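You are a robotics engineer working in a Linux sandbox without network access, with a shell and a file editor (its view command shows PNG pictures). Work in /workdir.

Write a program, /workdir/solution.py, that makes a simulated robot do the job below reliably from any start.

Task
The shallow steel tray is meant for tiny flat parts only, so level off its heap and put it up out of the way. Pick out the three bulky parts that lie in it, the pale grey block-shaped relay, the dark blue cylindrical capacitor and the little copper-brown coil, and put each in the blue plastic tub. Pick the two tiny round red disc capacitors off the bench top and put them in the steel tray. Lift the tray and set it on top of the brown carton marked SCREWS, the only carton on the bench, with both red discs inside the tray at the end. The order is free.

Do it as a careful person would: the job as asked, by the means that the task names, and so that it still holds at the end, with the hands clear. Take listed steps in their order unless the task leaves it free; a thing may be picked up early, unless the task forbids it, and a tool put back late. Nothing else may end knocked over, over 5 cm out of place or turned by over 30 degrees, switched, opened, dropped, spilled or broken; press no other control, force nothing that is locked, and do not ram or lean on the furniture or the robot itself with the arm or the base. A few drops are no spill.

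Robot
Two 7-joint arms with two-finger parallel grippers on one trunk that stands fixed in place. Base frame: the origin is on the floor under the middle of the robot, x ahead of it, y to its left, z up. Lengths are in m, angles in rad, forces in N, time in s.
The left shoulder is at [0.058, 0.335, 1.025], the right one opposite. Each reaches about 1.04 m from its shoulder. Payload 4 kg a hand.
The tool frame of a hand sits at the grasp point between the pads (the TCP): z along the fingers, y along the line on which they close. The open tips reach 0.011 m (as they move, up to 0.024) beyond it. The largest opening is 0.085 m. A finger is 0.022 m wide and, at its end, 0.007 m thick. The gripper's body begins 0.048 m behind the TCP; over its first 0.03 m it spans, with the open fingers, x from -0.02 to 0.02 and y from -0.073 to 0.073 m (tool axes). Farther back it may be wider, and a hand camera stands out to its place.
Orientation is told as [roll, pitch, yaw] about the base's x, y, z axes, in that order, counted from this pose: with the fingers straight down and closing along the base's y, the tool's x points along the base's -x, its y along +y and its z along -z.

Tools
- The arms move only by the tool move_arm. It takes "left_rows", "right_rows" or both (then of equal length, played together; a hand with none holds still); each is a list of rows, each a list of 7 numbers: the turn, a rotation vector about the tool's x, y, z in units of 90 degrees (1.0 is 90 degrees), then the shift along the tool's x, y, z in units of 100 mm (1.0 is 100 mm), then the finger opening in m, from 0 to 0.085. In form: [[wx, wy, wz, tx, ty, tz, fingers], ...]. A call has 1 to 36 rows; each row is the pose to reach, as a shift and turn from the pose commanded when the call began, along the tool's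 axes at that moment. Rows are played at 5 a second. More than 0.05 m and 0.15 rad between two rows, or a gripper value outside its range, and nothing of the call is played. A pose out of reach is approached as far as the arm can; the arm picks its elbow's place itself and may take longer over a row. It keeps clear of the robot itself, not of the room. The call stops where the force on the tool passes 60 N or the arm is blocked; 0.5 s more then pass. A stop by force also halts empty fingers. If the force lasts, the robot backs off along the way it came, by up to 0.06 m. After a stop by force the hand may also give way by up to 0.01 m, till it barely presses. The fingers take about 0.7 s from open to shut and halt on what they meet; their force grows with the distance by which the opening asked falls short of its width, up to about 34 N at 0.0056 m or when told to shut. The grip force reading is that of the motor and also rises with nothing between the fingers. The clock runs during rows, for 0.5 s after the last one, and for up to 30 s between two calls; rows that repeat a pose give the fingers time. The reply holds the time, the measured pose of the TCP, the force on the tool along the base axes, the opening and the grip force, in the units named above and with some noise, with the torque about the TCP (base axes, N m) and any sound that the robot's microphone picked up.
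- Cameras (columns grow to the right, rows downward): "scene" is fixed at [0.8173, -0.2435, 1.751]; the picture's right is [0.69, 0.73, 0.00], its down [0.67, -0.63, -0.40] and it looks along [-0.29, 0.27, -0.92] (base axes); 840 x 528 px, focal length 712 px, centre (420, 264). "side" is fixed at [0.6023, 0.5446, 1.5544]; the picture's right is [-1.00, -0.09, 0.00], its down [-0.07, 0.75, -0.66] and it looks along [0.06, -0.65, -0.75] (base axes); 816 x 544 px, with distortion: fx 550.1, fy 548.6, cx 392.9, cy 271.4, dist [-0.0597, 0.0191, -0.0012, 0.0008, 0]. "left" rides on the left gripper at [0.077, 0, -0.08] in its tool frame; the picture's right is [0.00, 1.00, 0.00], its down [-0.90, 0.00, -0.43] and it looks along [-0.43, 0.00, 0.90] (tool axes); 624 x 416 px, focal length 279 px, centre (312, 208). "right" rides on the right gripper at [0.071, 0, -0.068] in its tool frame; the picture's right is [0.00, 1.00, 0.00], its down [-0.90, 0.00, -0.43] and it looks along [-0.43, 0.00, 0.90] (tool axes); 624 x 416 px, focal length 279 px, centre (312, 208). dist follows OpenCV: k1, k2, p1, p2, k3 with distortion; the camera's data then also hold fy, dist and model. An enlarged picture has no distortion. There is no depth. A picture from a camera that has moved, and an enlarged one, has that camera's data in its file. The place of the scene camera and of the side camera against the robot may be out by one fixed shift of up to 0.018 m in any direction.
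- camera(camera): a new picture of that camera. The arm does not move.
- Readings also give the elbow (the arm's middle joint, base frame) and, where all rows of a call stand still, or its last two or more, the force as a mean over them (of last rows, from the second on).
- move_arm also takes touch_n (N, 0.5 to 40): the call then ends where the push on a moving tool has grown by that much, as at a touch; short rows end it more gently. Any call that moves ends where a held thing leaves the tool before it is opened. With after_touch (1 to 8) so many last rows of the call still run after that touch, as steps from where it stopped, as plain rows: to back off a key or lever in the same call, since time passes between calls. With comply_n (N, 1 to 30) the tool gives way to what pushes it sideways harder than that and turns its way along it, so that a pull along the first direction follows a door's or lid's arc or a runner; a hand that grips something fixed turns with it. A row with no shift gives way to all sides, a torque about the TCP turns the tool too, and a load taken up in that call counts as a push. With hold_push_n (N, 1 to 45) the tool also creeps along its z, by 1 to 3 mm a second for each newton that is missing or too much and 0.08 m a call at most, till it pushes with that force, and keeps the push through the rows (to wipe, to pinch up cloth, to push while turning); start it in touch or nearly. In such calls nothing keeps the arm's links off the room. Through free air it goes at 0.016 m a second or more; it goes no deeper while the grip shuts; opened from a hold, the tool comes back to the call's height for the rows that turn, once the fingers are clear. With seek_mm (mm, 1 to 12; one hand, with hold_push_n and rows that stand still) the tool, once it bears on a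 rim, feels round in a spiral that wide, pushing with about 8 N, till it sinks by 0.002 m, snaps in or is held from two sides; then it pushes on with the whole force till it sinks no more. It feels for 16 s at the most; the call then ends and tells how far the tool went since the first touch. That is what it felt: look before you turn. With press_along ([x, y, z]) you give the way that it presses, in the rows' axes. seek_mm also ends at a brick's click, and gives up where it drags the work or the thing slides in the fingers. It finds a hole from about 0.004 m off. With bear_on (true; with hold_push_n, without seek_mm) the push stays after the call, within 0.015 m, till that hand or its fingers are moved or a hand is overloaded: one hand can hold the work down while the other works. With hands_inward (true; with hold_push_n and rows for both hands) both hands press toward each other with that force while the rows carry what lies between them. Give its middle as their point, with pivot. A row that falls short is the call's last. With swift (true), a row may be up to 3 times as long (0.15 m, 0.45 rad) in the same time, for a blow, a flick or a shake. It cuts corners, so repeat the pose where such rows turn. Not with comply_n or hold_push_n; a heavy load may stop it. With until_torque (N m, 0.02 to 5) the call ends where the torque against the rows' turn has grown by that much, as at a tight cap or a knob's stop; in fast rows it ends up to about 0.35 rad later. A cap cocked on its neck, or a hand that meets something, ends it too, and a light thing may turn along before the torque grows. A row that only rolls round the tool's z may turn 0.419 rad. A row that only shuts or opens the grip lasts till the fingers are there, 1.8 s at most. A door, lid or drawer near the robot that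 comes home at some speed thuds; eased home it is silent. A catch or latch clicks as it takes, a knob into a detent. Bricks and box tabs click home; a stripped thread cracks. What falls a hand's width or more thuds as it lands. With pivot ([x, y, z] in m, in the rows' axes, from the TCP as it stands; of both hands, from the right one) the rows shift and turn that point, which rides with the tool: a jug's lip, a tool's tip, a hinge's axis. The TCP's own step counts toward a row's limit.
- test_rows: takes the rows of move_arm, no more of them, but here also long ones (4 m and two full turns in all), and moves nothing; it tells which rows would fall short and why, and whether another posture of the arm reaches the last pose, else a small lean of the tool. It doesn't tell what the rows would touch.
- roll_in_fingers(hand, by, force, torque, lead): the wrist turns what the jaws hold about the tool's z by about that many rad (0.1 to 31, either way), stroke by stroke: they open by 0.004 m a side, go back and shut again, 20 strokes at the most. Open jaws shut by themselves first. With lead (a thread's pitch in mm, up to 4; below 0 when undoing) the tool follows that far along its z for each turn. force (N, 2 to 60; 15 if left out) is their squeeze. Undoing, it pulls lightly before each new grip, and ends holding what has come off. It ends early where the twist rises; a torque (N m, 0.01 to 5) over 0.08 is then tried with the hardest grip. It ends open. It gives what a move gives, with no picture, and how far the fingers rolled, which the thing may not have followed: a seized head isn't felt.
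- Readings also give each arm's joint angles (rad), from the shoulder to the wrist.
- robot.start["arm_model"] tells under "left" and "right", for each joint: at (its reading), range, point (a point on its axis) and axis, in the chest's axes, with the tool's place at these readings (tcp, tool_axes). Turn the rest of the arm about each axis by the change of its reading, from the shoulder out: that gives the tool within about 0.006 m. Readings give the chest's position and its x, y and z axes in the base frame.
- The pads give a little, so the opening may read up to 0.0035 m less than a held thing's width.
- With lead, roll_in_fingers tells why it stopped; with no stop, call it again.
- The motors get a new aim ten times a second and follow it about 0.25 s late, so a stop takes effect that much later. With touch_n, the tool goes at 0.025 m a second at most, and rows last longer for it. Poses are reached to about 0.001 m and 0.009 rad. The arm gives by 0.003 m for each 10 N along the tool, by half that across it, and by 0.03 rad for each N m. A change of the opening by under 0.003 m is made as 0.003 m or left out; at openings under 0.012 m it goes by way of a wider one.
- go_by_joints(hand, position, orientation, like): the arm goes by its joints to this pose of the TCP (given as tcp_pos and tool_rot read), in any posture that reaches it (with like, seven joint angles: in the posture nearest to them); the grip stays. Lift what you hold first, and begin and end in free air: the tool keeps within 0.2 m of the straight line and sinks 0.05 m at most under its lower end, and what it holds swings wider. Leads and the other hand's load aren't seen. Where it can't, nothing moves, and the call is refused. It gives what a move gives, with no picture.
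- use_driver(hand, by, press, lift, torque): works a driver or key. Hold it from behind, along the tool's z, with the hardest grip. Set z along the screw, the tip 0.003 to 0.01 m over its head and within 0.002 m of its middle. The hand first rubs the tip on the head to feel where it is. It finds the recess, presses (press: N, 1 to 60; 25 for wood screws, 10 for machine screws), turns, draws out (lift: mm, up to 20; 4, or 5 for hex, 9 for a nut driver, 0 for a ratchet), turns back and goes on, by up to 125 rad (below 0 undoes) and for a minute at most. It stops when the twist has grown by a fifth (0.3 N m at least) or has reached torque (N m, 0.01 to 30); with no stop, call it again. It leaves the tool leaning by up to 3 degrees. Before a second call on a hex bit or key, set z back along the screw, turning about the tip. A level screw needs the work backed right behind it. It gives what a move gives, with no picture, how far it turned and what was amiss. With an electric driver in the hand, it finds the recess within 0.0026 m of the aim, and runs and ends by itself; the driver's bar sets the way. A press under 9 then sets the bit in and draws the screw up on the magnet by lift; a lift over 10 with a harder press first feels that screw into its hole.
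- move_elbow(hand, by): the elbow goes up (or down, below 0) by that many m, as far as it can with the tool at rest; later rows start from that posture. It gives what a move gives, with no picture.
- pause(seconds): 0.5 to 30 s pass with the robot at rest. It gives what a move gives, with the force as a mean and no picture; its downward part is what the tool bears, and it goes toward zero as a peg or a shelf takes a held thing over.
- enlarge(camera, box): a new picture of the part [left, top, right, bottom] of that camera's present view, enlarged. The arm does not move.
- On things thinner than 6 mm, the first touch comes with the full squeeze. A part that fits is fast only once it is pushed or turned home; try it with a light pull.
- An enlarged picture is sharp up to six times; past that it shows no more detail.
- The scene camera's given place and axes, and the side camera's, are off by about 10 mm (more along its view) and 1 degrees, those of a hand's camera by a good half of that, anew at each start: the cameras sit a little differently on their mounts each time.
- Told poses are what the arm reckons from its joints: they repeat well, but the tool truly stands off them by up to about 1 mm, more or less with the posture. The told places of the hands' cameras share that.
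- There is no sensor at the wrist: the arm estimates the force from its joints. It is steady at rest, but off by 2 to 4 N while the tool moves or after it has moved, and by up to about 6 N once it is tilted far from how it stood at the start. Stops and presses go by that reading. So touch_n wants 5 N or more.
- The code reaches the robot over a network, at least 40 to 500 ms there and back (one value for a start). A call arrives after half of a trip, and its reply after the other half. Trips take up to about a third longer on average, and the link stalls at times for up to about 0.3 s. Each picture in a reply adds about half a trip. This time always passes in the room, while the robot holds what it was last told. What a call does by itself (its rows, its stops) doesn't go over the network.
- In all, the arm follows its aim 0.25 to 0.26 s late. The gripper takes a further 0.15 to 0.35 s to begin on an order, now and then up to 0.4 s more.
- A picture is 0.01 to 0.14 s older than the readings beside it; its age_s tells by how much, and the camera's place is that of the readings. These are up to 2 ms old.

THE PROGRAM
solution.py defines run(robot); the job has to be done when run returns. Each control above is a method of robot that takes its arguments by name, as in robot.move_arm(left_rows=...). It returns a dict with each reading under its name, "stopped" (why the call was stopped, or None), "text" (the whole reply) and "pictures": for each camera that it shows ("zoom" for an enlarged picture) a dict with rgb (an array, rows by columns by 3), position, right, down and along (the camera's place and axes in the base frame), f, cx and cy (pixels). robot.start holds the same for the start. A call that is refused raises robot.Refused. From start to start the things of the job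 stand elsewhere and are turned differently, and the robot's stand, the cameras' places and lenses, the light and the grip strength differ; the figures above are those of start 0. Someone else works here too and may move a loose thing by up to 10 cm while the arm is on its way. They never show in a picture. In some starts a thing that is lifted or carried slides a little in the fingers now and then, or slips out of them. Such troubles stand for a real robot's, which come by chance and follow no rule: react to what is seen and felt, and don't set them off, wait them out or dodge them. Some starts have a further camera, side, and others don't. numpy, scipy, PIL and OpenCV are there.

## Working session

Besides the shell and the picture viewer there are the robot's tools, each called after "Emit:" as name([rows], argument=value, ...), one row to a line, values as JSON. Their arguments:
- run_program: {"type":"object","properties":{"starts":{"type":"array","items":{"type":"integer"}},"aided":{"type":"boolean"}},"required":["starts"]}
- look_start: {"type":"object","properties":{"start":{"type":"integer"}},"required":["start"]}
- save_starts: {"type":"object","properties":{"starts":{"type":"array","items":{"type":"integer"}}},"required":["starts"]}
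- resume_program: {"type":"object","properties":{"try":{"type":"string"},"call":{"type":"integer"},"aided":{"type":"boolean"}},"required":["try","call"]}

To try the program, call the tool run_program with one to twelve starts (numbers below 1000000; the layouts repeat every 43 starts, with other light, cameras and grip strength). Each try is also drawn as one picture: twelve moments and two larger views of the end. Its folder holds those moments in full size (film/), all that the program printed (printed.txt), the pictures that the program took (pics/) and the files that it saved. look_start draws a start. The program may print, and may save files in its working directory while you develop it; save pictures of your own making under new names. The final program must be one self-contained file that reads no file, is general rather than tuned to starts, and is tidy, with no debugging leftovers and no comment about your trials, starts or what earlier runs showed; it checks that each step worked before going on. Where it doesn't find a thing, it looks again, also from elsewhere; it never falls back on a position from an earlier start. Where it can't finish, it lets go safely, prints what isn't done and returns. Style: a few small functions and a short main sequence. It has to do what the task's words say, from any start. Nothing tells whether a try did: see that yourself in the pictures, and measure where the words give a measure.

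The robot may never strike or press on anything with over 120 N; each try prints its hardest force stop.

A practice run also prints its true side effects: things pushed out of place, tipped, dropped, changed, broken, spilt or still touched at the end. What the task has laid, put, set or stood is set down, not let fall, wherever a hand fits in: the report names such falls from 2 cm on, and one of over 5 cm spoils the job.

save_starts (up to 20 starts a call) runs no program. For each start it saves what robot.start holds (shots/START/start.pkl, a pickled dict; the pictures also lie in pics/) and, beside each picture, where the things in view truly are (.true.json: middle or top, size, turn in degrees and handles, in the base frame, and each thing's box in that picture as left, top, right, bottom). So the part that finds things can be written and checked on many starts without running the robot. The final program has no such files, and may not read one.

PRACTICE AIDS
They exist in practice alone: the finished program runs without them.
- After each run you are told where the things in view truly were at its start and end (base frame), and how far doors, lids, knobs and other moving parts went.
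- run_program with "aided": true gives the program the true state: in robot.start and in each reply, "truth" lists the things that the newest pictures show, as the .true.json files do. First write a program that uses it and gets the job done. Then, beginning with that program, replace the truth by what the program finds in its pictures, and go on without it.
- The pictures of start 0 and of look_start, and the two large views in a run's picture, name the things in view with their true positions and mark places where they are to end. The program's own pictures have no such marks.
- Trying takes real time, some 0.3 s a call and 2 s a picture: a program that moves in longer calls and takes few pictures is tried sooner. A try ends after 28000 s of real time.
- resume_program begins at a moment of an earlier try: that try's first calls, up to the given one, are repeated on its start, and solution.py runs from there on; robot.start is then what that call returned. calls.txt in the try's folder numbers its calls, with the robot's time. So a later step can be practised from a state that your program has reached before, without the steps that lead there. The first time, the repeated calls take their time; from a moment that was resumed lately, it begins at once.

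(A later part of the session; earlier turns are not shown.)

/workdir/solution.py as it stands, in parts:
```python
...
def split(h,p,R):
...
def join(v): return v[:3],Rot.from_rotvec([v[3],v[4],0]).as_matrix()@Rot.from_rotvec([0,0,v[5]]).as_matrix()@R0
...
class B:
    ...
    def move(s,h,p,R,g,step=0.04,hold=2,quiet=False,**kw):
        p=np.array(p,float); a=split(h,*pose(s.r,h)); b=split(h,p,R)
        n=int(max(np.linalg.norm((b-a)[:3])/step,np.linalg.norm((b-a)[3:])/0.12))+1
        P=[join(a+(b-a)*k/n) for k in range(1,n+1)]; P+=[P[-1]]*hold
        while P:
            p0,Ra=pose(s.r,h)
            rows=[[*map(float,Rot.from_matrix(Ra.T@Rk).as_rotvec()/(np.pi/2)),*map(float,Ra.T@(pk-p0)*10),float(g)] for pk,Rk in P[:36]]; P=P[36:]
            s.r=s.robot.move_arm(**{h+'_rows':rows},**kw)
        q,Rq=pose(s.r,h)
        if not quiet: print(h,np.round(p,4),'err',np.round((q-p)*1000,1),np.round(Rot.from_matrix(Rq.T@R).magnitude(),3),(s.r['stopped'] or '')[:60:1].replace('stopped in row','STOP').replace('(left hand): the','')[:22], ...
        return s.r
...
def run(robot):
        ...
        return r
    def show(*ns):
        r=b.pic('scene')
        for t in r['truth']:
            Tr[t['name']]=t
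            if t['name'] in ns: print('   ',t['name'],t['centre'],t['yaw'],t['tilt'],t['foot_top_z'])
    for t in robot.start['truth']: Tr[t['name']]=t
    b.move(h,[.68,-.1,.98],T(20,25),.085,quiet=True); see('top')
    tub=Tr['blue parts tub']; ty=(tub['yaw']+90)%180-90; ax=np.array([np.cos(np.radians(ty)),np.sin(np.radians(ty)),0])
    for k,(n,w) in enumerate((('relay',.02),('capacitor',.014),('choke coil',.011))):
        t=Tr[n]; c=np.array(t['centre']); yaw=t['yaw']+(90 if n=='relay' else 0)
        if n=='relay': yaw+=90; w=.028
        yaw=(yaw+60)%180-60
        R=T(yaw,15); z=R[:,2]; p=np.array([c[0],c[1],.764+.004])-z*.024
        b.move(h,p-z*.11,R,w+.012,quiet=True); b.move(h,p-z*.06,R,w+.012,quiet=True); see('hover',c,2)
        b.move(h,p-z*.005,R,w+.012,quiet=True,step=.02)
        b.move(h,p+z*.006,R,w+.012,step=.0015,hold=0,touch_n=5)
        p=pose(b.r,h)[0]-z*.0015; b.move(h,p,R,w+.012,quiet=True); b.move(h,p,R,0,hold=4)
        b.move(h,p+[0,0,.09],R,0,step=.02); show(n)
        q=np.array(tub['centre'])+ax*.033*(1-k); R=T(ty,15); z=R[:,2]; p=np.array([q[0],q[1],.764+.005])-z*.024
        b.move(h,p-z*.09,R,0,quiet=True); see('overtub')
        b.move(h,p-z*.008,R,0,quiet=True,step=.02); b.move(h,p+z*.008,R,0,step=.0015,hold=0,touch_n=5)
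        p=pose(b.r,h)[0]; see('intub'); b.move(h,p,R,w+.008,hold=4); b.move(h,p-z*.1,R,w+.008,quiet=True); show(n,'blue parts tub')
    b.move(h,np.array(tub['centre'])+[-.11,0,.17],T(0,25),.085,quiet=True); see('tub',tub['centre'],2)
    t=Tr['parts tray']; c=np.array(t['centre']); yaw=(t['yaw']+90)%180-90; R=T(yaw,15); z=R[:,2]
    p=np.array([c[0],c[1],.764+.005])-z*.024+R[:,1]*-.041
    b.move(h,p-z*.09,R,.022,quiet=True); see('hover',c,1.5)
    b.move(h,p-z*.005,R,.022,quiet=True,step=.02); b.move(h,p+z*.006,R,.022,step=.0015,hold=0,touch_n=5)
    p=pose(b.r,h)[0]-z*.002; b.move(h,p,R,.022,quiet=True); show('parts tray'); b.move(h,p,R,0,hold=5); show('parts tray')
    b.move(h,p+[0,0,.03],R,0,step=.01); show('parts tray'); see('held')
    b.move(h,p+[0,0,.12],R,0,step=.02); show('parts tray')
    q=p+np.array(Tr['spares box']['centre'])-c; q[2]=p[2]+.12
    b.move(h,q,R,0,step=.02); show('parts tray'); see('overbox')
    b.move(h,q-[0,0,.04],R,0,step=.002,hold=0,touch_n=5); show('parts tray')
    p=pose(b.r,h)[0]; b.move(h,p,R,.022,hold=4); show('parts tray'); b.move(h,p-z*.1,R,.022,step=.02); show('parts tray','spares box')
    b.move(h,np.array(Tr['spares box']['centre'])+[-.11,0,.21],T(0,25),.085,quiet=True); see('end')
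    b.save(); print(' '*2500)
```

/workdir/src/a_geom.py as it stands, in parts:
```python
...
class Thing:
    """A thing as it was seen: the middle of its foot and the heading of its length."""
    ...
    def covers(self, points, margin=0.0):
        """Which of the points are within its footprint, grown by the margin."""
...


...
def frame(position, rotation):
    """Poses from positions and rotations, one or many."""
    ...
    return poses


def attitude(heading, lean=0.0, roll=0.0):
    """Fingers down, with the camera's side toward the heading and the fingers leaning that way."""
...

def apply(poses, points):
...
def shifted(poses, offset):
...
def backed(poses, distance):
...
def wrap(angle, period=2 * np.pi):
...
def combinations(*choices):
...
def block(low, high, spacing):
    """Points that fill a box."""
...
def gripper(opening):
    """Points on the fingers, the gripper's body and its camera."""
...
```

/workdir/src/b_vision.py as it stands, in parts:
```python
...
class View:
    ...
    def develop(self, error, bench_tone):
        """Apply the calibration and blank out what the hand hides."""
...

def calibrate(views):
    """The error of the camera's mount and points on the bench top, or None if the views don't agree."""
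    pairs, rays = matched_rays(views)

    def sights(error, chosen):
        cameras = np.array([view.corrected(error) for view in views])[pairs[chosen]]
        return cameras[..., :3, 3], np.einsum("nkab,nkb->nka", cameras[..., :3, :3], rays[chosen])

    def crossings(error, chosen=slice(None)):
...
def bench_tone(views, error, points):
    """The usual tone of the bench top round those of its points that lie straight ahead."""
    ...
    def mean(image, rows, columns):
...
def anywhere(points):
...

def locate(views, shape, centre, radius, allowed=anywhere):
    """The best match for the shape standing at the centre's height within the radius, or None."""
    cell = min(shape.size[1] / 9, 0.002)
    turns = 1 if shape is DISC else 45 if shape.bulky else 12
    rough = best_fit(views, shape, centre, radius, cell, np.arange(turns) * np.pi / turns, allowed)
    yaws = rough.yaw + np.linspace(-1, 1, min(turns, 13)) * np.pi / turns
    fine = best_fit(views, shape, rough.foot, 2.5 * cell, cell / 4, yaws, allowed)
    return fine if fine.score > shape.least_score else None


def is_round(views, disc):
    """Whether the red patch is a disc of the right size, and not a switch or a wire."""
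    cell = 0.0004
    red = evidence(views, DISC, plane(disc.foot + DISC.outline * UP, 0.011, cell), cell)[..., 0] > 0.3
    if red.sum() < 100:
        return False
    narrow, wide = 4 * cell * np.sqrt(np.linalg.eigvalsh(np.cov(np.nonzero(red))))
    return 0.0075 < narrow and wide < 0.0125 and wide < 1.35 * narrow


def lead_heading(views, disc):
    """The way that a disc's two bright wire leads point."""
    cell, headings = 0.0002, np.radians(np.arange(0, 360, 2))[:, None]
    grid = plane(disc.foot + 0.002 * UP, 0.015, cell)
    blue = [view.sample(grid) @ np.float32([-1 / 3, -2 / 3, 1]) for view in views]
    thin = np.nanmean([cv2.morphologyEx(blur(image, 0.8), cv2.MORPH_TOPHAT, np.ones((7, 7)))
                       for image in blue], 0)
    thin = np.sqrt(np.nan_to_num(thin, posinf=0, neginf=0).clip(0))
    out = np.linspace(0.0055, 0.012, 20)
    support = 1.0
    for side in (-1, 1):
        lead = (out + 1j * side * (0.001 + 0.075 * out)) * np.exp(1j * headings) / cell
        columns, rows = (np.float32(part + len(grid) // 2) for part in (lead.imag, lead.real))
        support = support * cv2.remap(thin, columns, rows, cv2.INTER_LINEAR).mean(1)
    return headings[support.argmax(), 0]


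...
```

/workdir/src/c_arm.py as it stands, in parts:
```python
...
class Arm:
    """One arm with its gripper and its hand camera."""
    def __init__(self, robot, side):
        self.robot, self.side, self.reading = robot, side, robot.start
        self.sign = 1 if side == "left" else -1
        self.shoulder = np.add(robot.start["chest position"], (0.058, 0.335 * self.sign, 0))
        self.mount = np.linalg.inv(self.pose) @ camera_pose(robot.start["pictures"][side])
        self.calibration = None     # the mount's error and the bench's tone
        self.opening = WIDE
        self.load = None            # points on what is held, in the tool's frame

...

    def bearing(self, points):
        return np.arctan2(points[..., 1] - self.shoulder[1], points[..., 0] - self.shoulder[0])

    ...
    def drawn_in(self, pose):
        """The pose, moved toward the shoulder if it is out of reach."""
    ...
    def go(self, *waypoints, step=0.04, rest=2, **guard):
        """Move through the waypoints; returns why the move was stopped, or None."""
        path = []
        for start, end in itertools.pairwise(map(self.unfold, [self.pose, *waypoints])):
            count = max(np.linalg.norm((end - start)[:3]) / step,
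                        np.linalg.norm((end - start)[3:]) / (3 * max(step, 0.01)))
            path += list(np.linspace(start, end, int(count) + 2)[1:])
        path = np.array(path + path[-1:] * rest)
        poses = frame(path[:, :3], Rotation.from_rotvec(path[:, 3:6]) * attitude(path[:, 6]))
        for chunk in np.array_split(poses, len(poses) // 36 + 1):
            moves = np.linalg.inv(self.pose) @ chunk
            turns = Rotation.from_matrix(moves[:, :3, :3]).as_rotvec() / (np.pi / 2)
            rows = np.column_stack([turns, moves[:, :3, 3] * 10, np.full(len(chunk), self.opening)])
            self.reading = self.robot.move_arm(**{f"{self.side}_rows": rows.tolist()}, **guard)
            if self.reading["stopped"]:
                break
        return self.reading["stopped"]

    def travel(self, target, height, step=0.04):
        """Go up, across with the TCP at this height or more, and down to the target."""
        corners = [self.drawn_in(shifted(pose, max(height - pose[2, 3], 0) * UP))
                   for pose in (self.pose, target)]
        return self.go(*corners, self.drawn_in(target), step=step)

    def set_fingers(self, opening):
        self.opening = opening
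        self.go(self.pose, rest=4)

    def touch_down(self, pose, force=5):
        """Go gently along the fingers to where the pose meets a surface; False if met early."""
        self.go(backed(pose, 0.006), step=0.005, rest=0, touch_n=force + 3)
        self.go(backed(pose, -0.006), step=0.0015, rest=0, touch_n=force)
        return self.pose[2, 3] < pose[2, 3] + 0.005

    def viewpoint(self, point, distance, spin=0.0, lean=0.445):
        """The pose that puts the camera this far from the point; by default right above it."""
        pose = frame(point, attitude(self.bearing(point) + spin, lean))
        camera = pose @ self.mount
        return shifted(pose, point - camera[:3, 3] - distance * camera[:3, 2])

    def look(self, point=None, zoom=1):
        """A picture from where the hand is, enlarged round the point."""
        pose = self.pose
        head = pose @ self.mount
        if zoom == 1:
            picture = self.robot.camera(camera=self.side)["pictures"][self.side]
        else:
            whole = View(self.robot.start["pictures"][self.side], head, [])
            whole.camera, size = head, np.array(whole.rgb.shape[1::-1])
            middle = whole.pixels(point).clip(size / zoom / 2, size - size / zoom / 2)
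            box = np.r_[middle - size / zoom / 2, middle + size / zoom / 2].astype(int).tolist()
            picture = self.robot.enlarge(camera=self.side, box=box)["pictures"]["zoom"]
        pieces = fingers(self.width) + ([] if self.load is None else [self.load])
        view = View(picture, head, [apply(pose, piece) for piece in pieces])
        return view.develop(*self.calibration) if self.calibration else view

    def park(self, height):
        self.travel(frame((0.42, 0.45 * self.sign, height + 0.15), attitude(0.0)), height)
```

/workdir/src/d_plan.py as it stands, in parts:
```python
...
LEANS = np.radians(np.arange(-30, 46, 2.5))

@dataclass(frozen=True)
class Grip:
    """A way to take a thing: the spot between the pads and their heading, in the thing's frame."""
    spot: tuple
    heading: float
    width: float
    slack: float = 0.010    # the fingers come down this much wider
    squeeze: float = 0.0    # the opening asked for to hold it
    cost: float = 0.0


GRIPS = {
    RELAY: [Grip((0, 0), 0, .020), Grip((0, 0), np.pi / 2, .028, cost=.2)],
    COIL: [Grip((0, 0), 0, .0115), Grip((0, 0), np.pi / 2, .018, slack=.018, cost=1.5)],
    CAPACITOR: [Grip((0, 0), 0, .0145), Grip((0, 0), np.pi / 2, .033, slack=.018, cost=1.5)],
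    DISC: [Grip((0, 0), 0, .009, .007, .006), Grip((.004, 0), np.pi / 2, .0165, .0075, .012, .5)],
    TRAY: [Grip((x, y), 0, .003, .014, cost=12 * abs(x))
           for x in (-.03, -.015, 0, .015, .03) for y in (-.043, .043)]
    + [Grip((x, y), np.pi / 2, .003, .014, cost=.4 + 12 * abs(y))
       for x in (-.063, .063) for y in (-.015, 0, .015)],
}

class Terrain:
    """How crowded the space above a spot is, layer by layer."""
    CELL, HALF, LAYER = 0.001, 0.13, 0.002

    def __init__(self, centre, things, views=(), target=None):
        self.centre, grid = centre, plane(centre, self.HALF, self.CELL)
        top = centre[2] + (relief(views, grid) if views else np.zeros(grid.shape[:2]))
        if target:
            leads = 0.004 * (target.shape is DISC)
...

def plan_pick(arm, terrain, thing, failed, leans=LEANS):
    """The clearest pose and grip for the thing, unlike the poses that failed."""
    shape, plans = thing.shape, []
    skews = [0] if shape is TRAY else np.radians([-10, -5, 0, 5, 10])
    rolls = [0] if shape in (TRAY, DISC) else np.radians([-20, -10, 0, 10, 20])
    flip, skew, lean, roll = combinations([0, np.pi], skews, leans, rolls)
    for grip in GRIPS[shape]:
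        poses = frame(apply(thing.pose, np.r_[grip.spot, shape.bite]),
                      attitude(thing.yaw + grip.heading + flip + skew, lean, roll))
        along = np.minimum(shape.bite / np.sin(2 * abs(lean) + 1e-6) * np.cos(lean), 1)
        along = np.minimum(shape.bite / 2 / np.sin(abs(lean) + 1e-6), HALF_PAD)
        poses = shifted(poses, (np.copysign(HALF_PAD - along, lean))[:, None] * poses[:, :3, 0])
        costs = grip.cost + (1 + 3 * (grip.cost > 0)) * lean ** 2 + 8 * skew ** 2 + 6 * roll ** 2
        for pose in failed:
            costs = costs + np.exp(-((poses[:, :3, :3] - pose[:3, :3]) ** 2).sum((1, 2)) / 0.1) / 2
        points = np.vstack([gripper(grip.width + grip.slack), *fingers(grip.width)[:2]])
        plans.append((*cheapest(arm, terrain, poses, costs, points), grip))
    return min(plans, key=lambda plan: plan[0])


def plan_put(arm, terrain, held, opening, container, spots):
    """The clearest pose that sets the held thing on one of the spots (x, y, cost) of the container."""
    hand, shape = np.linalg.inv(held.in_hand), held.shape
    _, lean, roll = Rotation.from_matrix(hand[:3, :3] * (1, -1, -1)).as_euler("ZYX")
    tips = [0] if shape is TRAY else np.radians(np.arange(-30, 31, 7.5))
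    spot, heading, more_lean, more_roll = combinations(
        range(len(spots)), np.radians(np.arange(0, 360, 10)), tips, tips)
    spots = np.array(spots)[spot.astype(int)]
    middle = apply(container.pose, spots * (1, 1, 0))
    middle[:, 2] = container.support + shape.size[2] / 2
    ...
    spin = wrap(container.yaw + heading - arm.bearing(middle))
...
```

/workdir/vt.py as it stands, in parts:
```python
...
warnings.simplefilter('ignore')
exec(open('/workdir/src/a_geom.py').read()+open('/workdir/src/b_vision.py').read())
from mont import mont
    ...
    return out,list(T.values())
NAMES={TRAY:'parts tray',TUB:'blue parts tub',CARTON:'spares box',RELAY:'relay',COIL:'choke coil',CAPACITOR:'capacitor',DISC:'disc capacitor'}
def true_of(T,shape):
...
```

```bash
cd /workdir && python3 - <<'E'
d=open('src/d_plan.py').read()
d=d.replace("        along = np.minimum(shape.bite / np.sin(2 * abs(lean) + 1e-6) * np.cos(lean), 1)\n","")
i=d.index('def plan_put')
d=d[:i]+'''def plan_put(arm, terrain, container, spots):
    """The clearest pose that sets the load on one of the spots (x, y, cost) of the container."""
    load = arm.load
    _, lean, roll = Rotation.from_matrix(load.taken[:3, :3] * (1, -1, -1)).as_euler("ZYX")
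    tilts = [0] if load.thing.shape is TRAY else np.radians(np.arange(-30, 31, 7.5))
    spot, turn, more_lean, more_roll = combinations(
        range(len(spots)), np.radians(np.arange(0, 360, 10)), tilts, tilts)
    spots = np.array(spots)[spot.astype(int)]
    middle = apply(container.pose, spots * (1, 1, 0))
    middle[:, 2] = container.support + load.thing.shape.size[2] / 2
    poses = frame(middle, attitude(container.yaw + turn, more_lean - lean, more_roll + roll))
    poses = shifted(poses, -poses[:, :3, :3] @ load.points.mean(0))
    spin = wrap(container.yaw + turn - arm.bearing(middle))
    costs = spots[:, 2] + 2 * (more_lean ** 2 + more_roll ** 2) + 0.03 * spin ** 2
    return cheapest(arm, terrain, poses, costs, np.vstack([gripper(load.release), load.points]))[1]


def free_spots(container, shape, contents):
    """Spots (x, y, cost) in the container, kept apart from what lies there."""
    if shape is TRAY:
        return [(x, y, 15 * np.hypot(x, y)) for x in (-.03, -.015, 0, .015, .03)
                for y in (-.015, 0, .015)]
    best = 0.015 if shape is DISC else 0.035 * (shape is not CAPACITOR)
    spots = []
    for x, y in itertools.product(np.linspace(-.04, .04, 11), (-.008, 0, .008)):
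        point = apply(container.pose, np.array([x, y, 0]))
        taken = any(thing.covers(point, 0.018) for thing in contents)
        spots.append((x, y, 8 * abs(abs(x) - best) + 10 * abs(y) + taken))
    return spots
'''
d=d.replace('''class Terrain:''','''@dataclass(frozen=True)
class Load:
    """What a hand holds: the thing as it lay, the grip, and the tool's pose as it was taken."""
    thing: Thing
    grip: Grip
    taken: np.ndarray

    @property
    def points(self):
        """Points on the thing, in the tool's frame."""
        length, width, height = self.thing.shape.size
        box = block((-length / 2, -width / 2, 0), (length / 2, width / 2, height), length / 5)
        return apply(np.linalg.inv(self.taken) @ self.thing.pose, box)

    @property
    def release(self):
        return self.grip.width + 0.007


class Terrain:''')
open('src/d_plan.py','w').write(d)
c=open('src/c_arm.py').read()
c=c.replace("        self.load = None            # points on what is held, in the tool's frame","        self.load = None")
c=c.replace("([] if self.load is None else [self.load])","([self.load.points] if self.load else [])")
i=c.index('    def travel(self'); j=c.index('    def set_fingers')
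c=c[:i]+'''    def travel(self, target, height, opening=None):
        """Go up, across with the TCP at this height or more, and down to the target."""
        up, over = (self.drawn_in(shifted(pose, max(height - pose[2, 3], 0) * UP))
                    for pose in (self.pose, target))
        if self.load or opening in (None, self.opening):
            return self.go(up, over, self.drawn_in(target), step=0.02 if self.load else 0.04)
        self.go(up, rest=0)
        self.opening = opening
        return self.go(over, rest=3) or self.go(self.drawn_in(target))

'''+c[j:]
c=c.replace('''            if self.reading["stopped"]:
                break
''','''            if self.load and not self.holds(self.load.grip):
                self.load = None
                return "the load is gone"
            if self.reading["stopped"]:
                break
''')
c=c.replace('''    def bearing(self''','''    def holds(self, grip):
        gone = "left the tool" in (self.reading["stopped"] or "")
        return not gone and grip.squeeze + 0.0012 < self.width < grip.width + 0.014

    def bearing(self''')
i=c.index('    def touch_down'); j=c.index('    def look(self')
c=c[:i]+'''    def touch_down(self, pose, force=5):
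        """Go gently along the fingers till they meet something; returns how far above the pose."""
        self.go(backed(pose, 0.006), step=0.005, rest=0, touch_n=force + 3)
        self.go(backed(pose, -0.006), step=0.0015, rest=0, touch_n=force)
        return self.pose[2, 3] - pose[2, 3]

    def viewpoint(self, point, distance, spin=0.0, lean=0.445):
        """The pose that puts the camera this far from the point; by default right above it."""
        bearing = self.bearing(point)
        pose = frame(point, attitude(bearing, lean) * Rotation.from_euler("z", -spin))
        camera = pose @ self.mount
        return shifted(pose, point - camera[:3, 3] - distance * camera[:3, 2])

'''+c[j:]
c=c.replace("attitude(0.0)), height)","attitude(0.0)), height, WIDE)")
open('src/c_arm.py','w').write(c)
E
cat > src/e_job.py <<'E'


# ---------------------------------------------------------------- the job

PARTS = (RELAY, COIL, CAPACITOR)


class Job:
    """Both arms, and what is known about the bench."""

    def __init__(self, robot):
        self.left, self.right = Arm(robot, "left"), Arm(robot, "right")
        self.active = self.left
        self.bench = BENCH_GUESS
        self.known = {}         # the latest sight of each kind of thing
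        self.contents = {}      # what was last seen in each container
        self.first, self.latest, self.checked = {}, {}, {}  # surveys, and spots since looked at

    @property
    def high(self):
        """A height of the TCP at which the hand and its load clear everything."""
        return self.bench + CARTON.size[2] + 0.06

    def fixtures(self, but=None):
        return [thing for shape, thing in self.known.items() if shape.bulky and shape is not but]

    def grounded(self, point, shape):
        """The point, at the height where a thing of this shape would stand there."""
        under = [thing.support for thing in self.fixtures(shape) if thing.covers(point)
                 and (not shape.bulky or (shape, thing.shape) == (TRAY, CARTON))]
        return np.r_[point[:2], max(under, default=self.bench)]

    def use(self, arm):
        """Get the other arm out of the way, and calibrate this one if it is new to the job."""
        if arm is not self.active:
            self.active.park(self.high)
            self.active = arm
        views = []
        for nearer in (0, 0.03, -0.03):
            if arm.calibration:
                break
            views += self.survey(arm, nearer)
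            if result := calibrate(views):
                error, points = result
                arm.calibration = error, bench_tone(views, error, points)
                self.first[arm] = self.latest[arm] = [v.develop(*arm.calibration) for v in views]
                self.bench = points[0, 2] if arm is self.right else self.bench
                arm.bench = points[0, 2]
        if arm.calibration:
            self.bench = arm.bench
        return arm.calibration is not None

    def survey(self, arm, nearer=0.0):
        """Wide pictures of this arm's side of the bench, from several sides."""
        views = []
        for x, y, distance, spin, lean in SURVEY:
            point = np.array([x - nearer, y * arm.sign, self.bench])
            pose = arm.viewpoint(point, distance, np.radians(spin) * arm.sign, np.radians(lean))
            arm.travel(pose, self.high, WIDE)
            views.append(arm.look())
        return views

    def overlook(self, arm, point, zoom):
        """Three pictures from above the point; a held tray stays level and off to the side."""
        above, spread = arm.viewpoint(point, 0.26), 0.025
        if arm.load and arm.load.thing.shape is TRAY:
            above, spread = shifted(arm.pose, (point - arm.pose[:3, 3]) * (1, 1, 0) + 0.05 * UP), 0.07
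        views = []
        for offset in ((0, -1, 0), (0, 1, 0), (-1.8, 0, 0)):
            arm.travel(shifted(above, spread * np.array(offset)), self.high, WIDE)
            views.append(arm.look(point, zoom))
        return views

    def candidates(self, arm, shape, allowed):
        """Where to look for a thing: where it last was, then by the last survey, then by a new one."""
        if shape in self.known:
            yield self.known[shape].foot
        for fresh in (False, True):
            if fresh:
                self.latest[arm], self.checked = self.survey(arm), {}
            checked = self.checked.setdefault(shape, [])
            areas = [(np.array([0.75, 0.15 * arm.sign, self.bench]), 0.42)]
            if fresh and CARTON in self.known and shape not in (TUB, CARTON):
                areas.append((self.known[CARTON].foot + CARTON.size[2] * UP, 0.12))
            for centre, radius in areas * (3 if fresh or shape is DISC else 1):
                thing = locate(self.latest[arm], shape, centre, radius,
                               lambda points: allowed(points) & outside(checked, 0.01)(points))
                if thing:
                    checked.append(thing)
                    yield thing.foot

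    def is_genuine(self, arm, thing, views):
        """False for look-alikes: red things that aren't discs, and parts never seen in the tray."""
        if thing.shape is DISC:
            return is_round(views, thing)
        if thing.shape.bulky or any(box.covers(thing.foot) for box in self.fixtures()):
            return True
        return locate(self.first[arm], thing.shape, thing.foot, 0.005) is None

    def find(self, arm, shape, allowed=anywhere):
        """The thing as seen from close above, and those views; (None, None) if it is nowhere."""
        for point in self.candidates(arm, shape, allowed):
            point = self.grounded(point, shape)
            zoom = 3 if shape is DISC else 1 if shape.bulky else 1.6
            views = self.overlook(arm, point, zoom)
            thing = locate(views, shape, point, 0.13 if shape.bulky else 0.2 / zoom - 0.03, allowed)
            if thing and self.is_genuine(arm, thing, views):
                yaw = lead_heading(views, thing) if shape is DISC else thing.yaw
                self.known[shape] = replace(thing, foot=self.grounded(thing.foot, shape), yaw=yaw)
                return self.known[shape], views
        return None, None

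    def look_into(self, container, views):
        """Note what lies in or on the container."""
        box, found = self.known[container], []
        floor = np.r_[box.foot[:2], box.support]
        for shape in {TUB: PARTS, TRAY: (*PARTS, DISC, DISC), CARTON: (TRAY,)}[container]:
            free = outside([thing for thing in found if thing.shape is shape], 0.003)
            thing = locate(views, shape, floor, 0.07, lambda p: box.covers(p, -0.005) & free(p))
            found += [thing] if thing else []
        self.contents[container] = found

    def confirm(self, arm, thing):
        """One more look from where the hand is: the thing's offset, or None if it has moved."""
        view = arm.look(thing.foot, 1 if thing.shape.bulky else 3 if thing.shape is DISC else 2)
        seen = locate([view], thing.shape, thing.foot, 0.02, sure=0.6)
        if seen and np.linalg.norm(seen.foot - thing.foot) < 0.006:
            if thing.shape is DISC or abs(wrap(seen.yaw - thing.yaw, np.pi)) < 0.15:
                return seen.foot - thing.foot
        return None

    def pick(self, arm, thing, views, failed):
        """Try once to take the thing; arm.load tells whether it is held."""
        others, leans = self.fixtures(thing.shape), LEANS
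        if thing.shape is TRAY:
            far = np.linalg.norm((self.known[CARTON].foot - arm.shoulder)[:2])
            leans = LEANS[np.sin(LEANS) >= np.clip((far - 0.68) / WRIST, 0, 0.6)]
        elif tray := locate(views, TRAY, self.known[TRAY].foot, 0.11):
            self.known[TRAY] = tray
            self.look_into(TRAY, views)
            others = self.fixtures() + [part for part in self.contents[TRAY]
                                        if not part.covers(thing.foot)]
        _, pose, grip = plan_pick(arm, Terrain(thing.foot, others, views, thing), thing, failed, leans)
        if pose is None:
            return
        opening = grip.width + grip.slack
        arm.travel(backed(pose, HOVER), self.high, opening)
        offset = self.confirm(arm, thing)
        if offset is None:
            return
        pose, thing = shifted(pose, offset), replace(thing, foot=thing.foot + offset)
        if arm.touch_down(pose) < 0.006:
            arm.go(backed(arm.pose, -0.0005 if thing.shape is DISC else thing.shape.bite / 3))
            arm.set_fingers(grip.squeeze)
            if arm.holds(grip):
                arm.load = Load(thing, grip, arm.pose)
                arm.go(arm.drawn_in(shifted(arm.pose, 0.015 * UP)), step=0.005)
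        if not arm.load:
            failed.append(pose)
            self.let_go(arm, opening)

    def let_go(self, arm, opening):
        arm.load = None
        arm.set_fingers(opening)
        arm.go(backed(arm.pose, 0.045), step=0.015, rest=0)

    def carry_height(self, start, end):
        """Low, so that a slipping thing falls little, unless the carton is near the way."""
        way = np.linspace(start[:3, 3], end[:3, 3], 20)
        return self.high if self.known[CARTON].covers(way, 0.07).any() else self.bench + 0.09

    def put(self, arm, container):
        """Set the load down in the container, looking for that again if it has moved."""
        load = arm.load
        for tries_left in (3, 2, 1, 0):
            box, contents = self.known[container], self.contents.get(container, [])
            terrain = Terrain(np.r_[box.foot[:2], box.support],
                              self.fixtures(load.thing.shape) + contents)
            pose = plan_put(arm, terrain, box, free_spots(box, load.thing.shape, contents))
            if pose is not None:
                arm.travel(backed(pose, HOVER), self.carry_height(arm.pose, pose))
                offset = self.confirm(arm, box) if arm.load else None
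                if offset is not None:
                    above = arm.touch_down(shifted(pose, offset), 9 if load.thing.shape is TRAY else 5)
                    if above < 0.012 or not tries_left:
                        self.let_go(arm, load.release)
            if arm.load and (views := self.find(arm, container)[1]):
                self.look_into(container, views)
            if not arm.load:
                break
        else:
            self.put_back(arm)
        self.known[load.thing.shape] = replace(load.thing, foot=apply(arm.pose, load.points.mean(0)))

    def put_back(self, arm):
        """Return the load to where it was taken from."""
        load = arm.load
        arm.travel(backed(load.taken, HOVER), self.high)
        arm.touch_down(load.taken)
        self.let_go(arm, load.release)

    def count(self, arm, shape, container):
        """How many things of the shape a new look shows in the container."""
        _, views = self.find(arm, container)
        if views is None:
            return 0
        self.look_into(container, views)
        return sum(thing.shape is shape for thing in self.contents[container])

    def deliver(self, arm, shape, container, wanted=1):
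        """Bring things of the shape to the container till that many are seen in it."""
        failed, misses = [], 0
        for _ in range(ATTEMPTS * wanted):
            box = self.known[container]
            thing, views = self.find(arm, shape, outside([box], -0.02 * (shape is TRAY)))
            if thing:
                self.pick(arm, thing, views, failed)
                if not arm.load:
                    continue
                self.put(arm, container)
                failed = []
            before = sum(thing.shape is shape for thing in self.contents.get(container, []))
            now = self.count(arm, shape, container)
            if now >= wanted:
                return True
            if now > before:
                self.known.pop(shape, None)
            misses += thing is None
            if misses == 2:
                break
        return False

    def find_fixtures(self):
        """Find the carton, the tub and the tray; the parts are expected in the tray."""
        if not all(self.find(self.right, shape)[0] for shape in (CARTON, TUB, TRAY)):
            return False
        self.known.update({shape: Thing(shape, self.known[TRAY].foot) for shape in PARTS})
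        return True


def work(job, todo):
    """Do the steps, striking each off the list once it is seen to be done."""
    if not (job.use(job.right) and job.find_fixtures()):
        return
    for shape in PARTS:
        if job.deliver(job.right, shape, TUB):
            todo.remove(f"{shape.name} in the tub")
    if job.use(job.left):
        job.deliver(job.left, DISC, TRAY, 2)
    job.use(job.right)
    if job.deliver(job.right, TRAY, CARTON):
        todo.remove("tray on the carton")
    if job.count(job.right, DISC, TRAY) == 2 or job.deliver(job.right, DISC, TRAY, 2):
        todo.remove("both discs in the tray")


def run(robot):
    warnings.simplefilter("ignore", RuntimeWarning)     # unseen points are NaN on purpose
    job = Job(robot)
    todo = [f"{shape.name} in the tub" for shape in PARTS]
    todo += ["both discs in the tray", "tray on the carton"]
    try:
        work(job, todo)
    except robot.Refused as reason:
        print("The robot refused a call:", reason)
    if job.active.load:
        job.put_back(job.active)
    job.active.park(job.high)
    print("Not done: " + ", ".join(todo) if todo else "All done.")
E
python3 - <<'E'
b=open('/workdir/src/b_vision.py').read()
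b=b.replace('''def locate(views, shape, centre, radius, allowed=anywhere):''','''def outside(things, margin):
    """A test for points that none of the things covers."""
    return lambda points: anywhere(points) & ~np.any([t.covers(points, margin) for t in things], 0)


def locate(views, shape, centre, radius, allowed=anywhere, sure=1.0):''').replace("fine.score > shape.least_score","fine.score > sure * shape.least_score")
open('/workdir/src/b_vision.py','w').write(b)
E
cat > src/z_dev.py <<'E'


# ======== development hooks
import pickle, time, traceback
_LOG={'views':[],'locate':[]}; _f=open('dev.txt','w'); _S={}
def _p(*a):
    print(*a,file=_f,flush=True)
NAMES={TRAY:'parts tray',TUB:'blue parts tub',CARTON:'spares box',RELAY:'relay',COIL:'choke coil',CAPACITOR:'capacitor',DISC:'disc capacitor'}
def _true(T,shape):
    o=[]
    for t in T:
        if t['name']==NAMES[shape] and (shape is not DISC or t['size'][0]>.0165):
            a=np.radians(t['yaw']); k={COIL:.004,CAPACITOR:.004,DISC:-.004}.get(shape,0)
            o.append((np.array(t['centre'])+k*np.array([np.cos(a),np.sin(a),0]),a+(np.pi/2 if shape in(CARTON,RELAY) else 0)))
    return o
def _err(f,T):
    s='%s %.2f @(%.3f %.3f %.3f %.0f)'%(f.shape.name,f.score,*f.foot,np.degrees(f.yaw)); o=_true(T,f.shape)
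    if o:
        c,a=min(o,key=lambda o:np.linalg.norm(o[0][:2]-f.foot[:2]))
        s+=' err(%.1f %.1f %.0f)'%(*(f.foot-c)[:2]*1000,np.degrees(wrap(f.yaw-a,np.pi)))
    return s
class _R:
    def __init__(s,r): s.r=r; s.start=r.start; s.Refused=r.Refused; s.n=0; s.t=0; s.truth=[]
    def __getattr__(s,k):
        def f(**kw):
            o=getattr(s.r,k)(**kw); s.n+=1; s.t=o.get('time_s',s.t); s.truth=o.get('truth',[])
            if k=='move_arm':
                x=[l[:110] for l in o['text'].split('\n') if not l.startswith(('left_','right_','chest','time_s','left joints','right joints')) and 'changed by as much' not in l and l.strip()]
                if x: _p('      !!',s.n,x)
            return o
        return f
_look=Arm.look
def _look2(self,*a,**k):
    v=_look(self,*a,**k); v.id=len(_LOG['views']); v.truth=_S['r'].truth; v.side=self.side
    _LOG['views'].append(dict(png=cv2.imencode('.png',v.rgb)[1],focal=v.focal,centre=v.centre,head=v.head,told=v.told,hidden=v.hidden,truth=v.truth,side=v.side,call=_S['r'].n)); return v
Arm.look=_look2
_locate=locate
def locate(views,shape,centre,radius,allowed=anywhere,sure=1.0):
    f=_locate(views,shape,centre,radius,allowed,-9); ok=f.score>sure*shape.least_score
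    _LOG['locate'].append(([v.id for v in views],shape.name,centre,radius,sure,f.foot,f.yaw,f.score))
    _p('    v%d+%d r%.2f'%(views[0].id,len(views),radius),'  ' if ok else 'no',_err(f,[t for v in views for t in v.truth])); return f if ok else None
def _wrap(owner,name,fmt):
    g=getattr(owner,name) if owner else globals()[name]
    def f(*a,**k):
        t=time.process_time(); o=g(*a,**k); _p('[%d %.0fs]'%(_S['r'].n,_S['r'].t),name,fmt(o,*a,**k),'cpu %.1f'%(time.process_time()-t)); return o
    setattr(owner,name,f) if owner else globals().__setitem__(name,f)
def _ps(p):
    if p is None: return 'None'
    h,l,r=Rotation.from_matrix(p[:3,:3]*(1,-1,-1)).as_euler('ZYX',degrees=True); return '(%.3f %.3f %.3f) h%.0f l%.0f r%.0f'%(*p[:3,3],h,-l,r)
_wrap(None,'calibrate',lambda o,*a:o and (np.round(o[0]*1000,1).tolist(),len(o[1]),round(o[1][0,2],4)))
_wrap(None,'plan_pick',lambda o,*a:'%s cost %.2f %s w%.4f spot %s'%(a[2].shape.name,o[0],_ps(o[1]),o[2].width,o[2].spot))
_ch=cheapest
def cheapest(*a):
    o=_ch(*a); _S['c']=o[0]; return o
_wrap(None,'plan_put',lambda o,*a:'cost %.2f %s'%(_S['c'],_ps(o)))
_wrap(None,'is_round',lambda o,*a:o)
_wrap(None,'lead_heading',lambda o,v,d:_err(replace(d,yaw=o),[t for w in v for t in w.truth]))
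_wrap(Arm,'touch_down',lambda o,s,*a:'%.1f mm F%s'%(o*1000,s.reading[s.side+'_force']))
_wrap(Arm,'set_fingers',lambda o,s,w:'%.4f -> %.4f f%.0f'%(w,s.width,s.reading[s.side+'_grip_force']))
_wrap(Job,'pick',lambda o,s,arm,*a:'HELD %.4f'%arm.width if arm.load else 'FAILED')
_wrap(Job,'confirm',lambda o,*a:'MOVED' if o is None else np.round(o*1000,1))
_wrap(Job,'survey',lambda o,*a:'')
_wrap(Job,'count',lambda o,s,arm,sh,c:'%s in %s: %d'%(sh.name,c.name,o))
_wrap(Job,'deliver',lambda o,s,arm,sh,*a:'%s %s ========'%(sh.name,o))
_ji=Job.__init__
def _ji2(s,r): _ji(s,r); _S['job']=s
Job.__init__=_ji2
_run=run
def run(robot):
    _S['r']=_R(robot); t=time.time()
    try: _run(_S['r'])
    except Exception: _p(traceback.format_exc()); print(traceback.format_exc())
    j=_S['job']; _LOG['cal']={a.side:(a.calibration,getattr(a,'bench',None)) for a in(j.left,j.right)}
    _p('real',round(time.time()-t),'pics',len(_LOG['views'])); pickle.dump(_LOG,open('log.pkl','wb'))
E
cat > build.sh <<'E'
#!/bin/bash
cd /workdir; if [ "$1" = final ]; then cat src/[a-e]_*.py > solution.py; else cat src/[a-e]_*.py src/z_dev.py > solution.py; fi; python3 -m py_compile solution.py && wc -l solution.py
E
chmod +x build.sh; ./build.sh
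```

```text
975 solution.py
```

Emit:
run_program(starts=[0], aided=true)

```text
start 0: the program ran to its end; ended at 849 s after 512 calls; force stops 0; side effects: none; picture: runs/012_start0/film.png
truly, at the start (base frame, m): relay middle [0.72, -0.01, 0.775], turned -180.0 degrees; blue parts tub middle [0.6, -0.125, 0.78], turned -180.0 degrees; capacitor middle [0.642, -0.006, 0.771], turned -90.0 degrees; choke coil middle [0.684, -0.012, 0.77], turned -180.0 degrees; disc capacitor middle [0.83, 0.262, 0.762], turned -148.0 degrees; parts tray middle [0.68, -0.01, 0.77], turned 175.0 degrees; disc capacitor middle [0.673, 0.258, 0.762], turned -87.0 degrees; spares box middle [0.593, -0.305, 0.805], turned -83.0 degrees; far socket switch middle [0.523, 0.345, 0.798], turned to -10.0 degrees (shut -10.0, open 10.0); black plug adapter middle [0.514, 0.401, 0.812], turned -120.0 degrees; heat sink middle [0.574, 0.284, 0.775], turned -130.0 degrees; iron rest middle [0.565, 0.12, 0.782], turned -92.0 degrees; middle socket switch middle [0.545, 0.383, 0.798], turned to -10.0 degrees (shut -10.0, open 10.0); orange iron plug middle [0.54, 0.434, 0.808], turned -120.0 degrees; extension board middle [0.528, 0.393, 0.778], turned -120.0 degrees; near socket switch middle [0.566, 0.419, 0.798], turned to -10.0 degrees (shut -10.0, open 10.0)
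truly, at the end (base frame, m): relay middle [0.57, -0.121, 0.775], turned -123.0 degrees; blue parts tub middle [0.595, -0.123, 0.78], turned 179.0 degrees; capacitor middle [0.604, -0.126, 0.771], turned -30.0 degrees; choke coil middle [0.634, -0.118, 0.77], turned -132.0 degrees; disc capacitor middle [0.83, 0.262, 0.762], turned -148.0 degrees; parts tray middle [0.596, -0.305, 0.86], turned -173.0 degrees; disc capacitor middle [0.607, -0.302, 0.856], turned 165.0 degrees; spares box middle [0.593, -0.305, 0.805], turned -83.0 degrees; black plug adapter middle [0.514, 0.401, 0.812], turned -120.0 degrees; orange iron plug middle [0.54, 0.434, 0.808], turned -120.0 degrees; middle socket switch middle [0.545, 0.383, 0.798], turned to -10.0 degrees (shut -10.0, open 10.0); far socket switch middle [0.523, 0.345, 0.798], turned to -10.0 degrees (shut -10.0, open 10.0); near socket switch middle [0.566, 0.419, 0.798], turned to -10.0 degrees (shut -10.0, open 10.0); extension board middle [0.528, 0.393, 0.778], turned -120.0 degrees; soldering iron middle [0.571, 0.35, 0.773], turned -123.0 degrees; silver capacitor middle [0.629, 0.389, 0.767], turned -150.0 degrees
truly, parts that move: far socket switch turns from -10 (shut) to 10 (open) degrees: -10 at the start, -10 to -10 on the way, -10 at the end; middle socket switch turns from -10 (shut) to 10 (open) degrees: -10 at the start, -10 to -10 on the way, -10 at the end; near socket switch turns from -10 (shut) to 10 (open) degrees: -10 at the start, -10 to -10 on the way, -10 at the end; sprung battery contact slides from 0 (shut) to 4 (open) mm: -0 at the start, -0 to -0 on the way, -0 at the end; black test button slides from 0 (shut) to 1 (open) mm: -0 at the start, -0 to -0 on the way, -0 at the end; tester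 switch turns from -10 (shut) to 10 (open) degrees: -10 at the start, -10 to -10 on the way, -10 at the end; mains switch turns from -10 (shut) to 10 (open) degrees: 10 at the start, 10 to 10 on the way, 10 at the end; red slider slides from 0 (shut) to 12 (open) mm: -0 at the start, -0 to -0 on the way, -0 at the end
All done.
```

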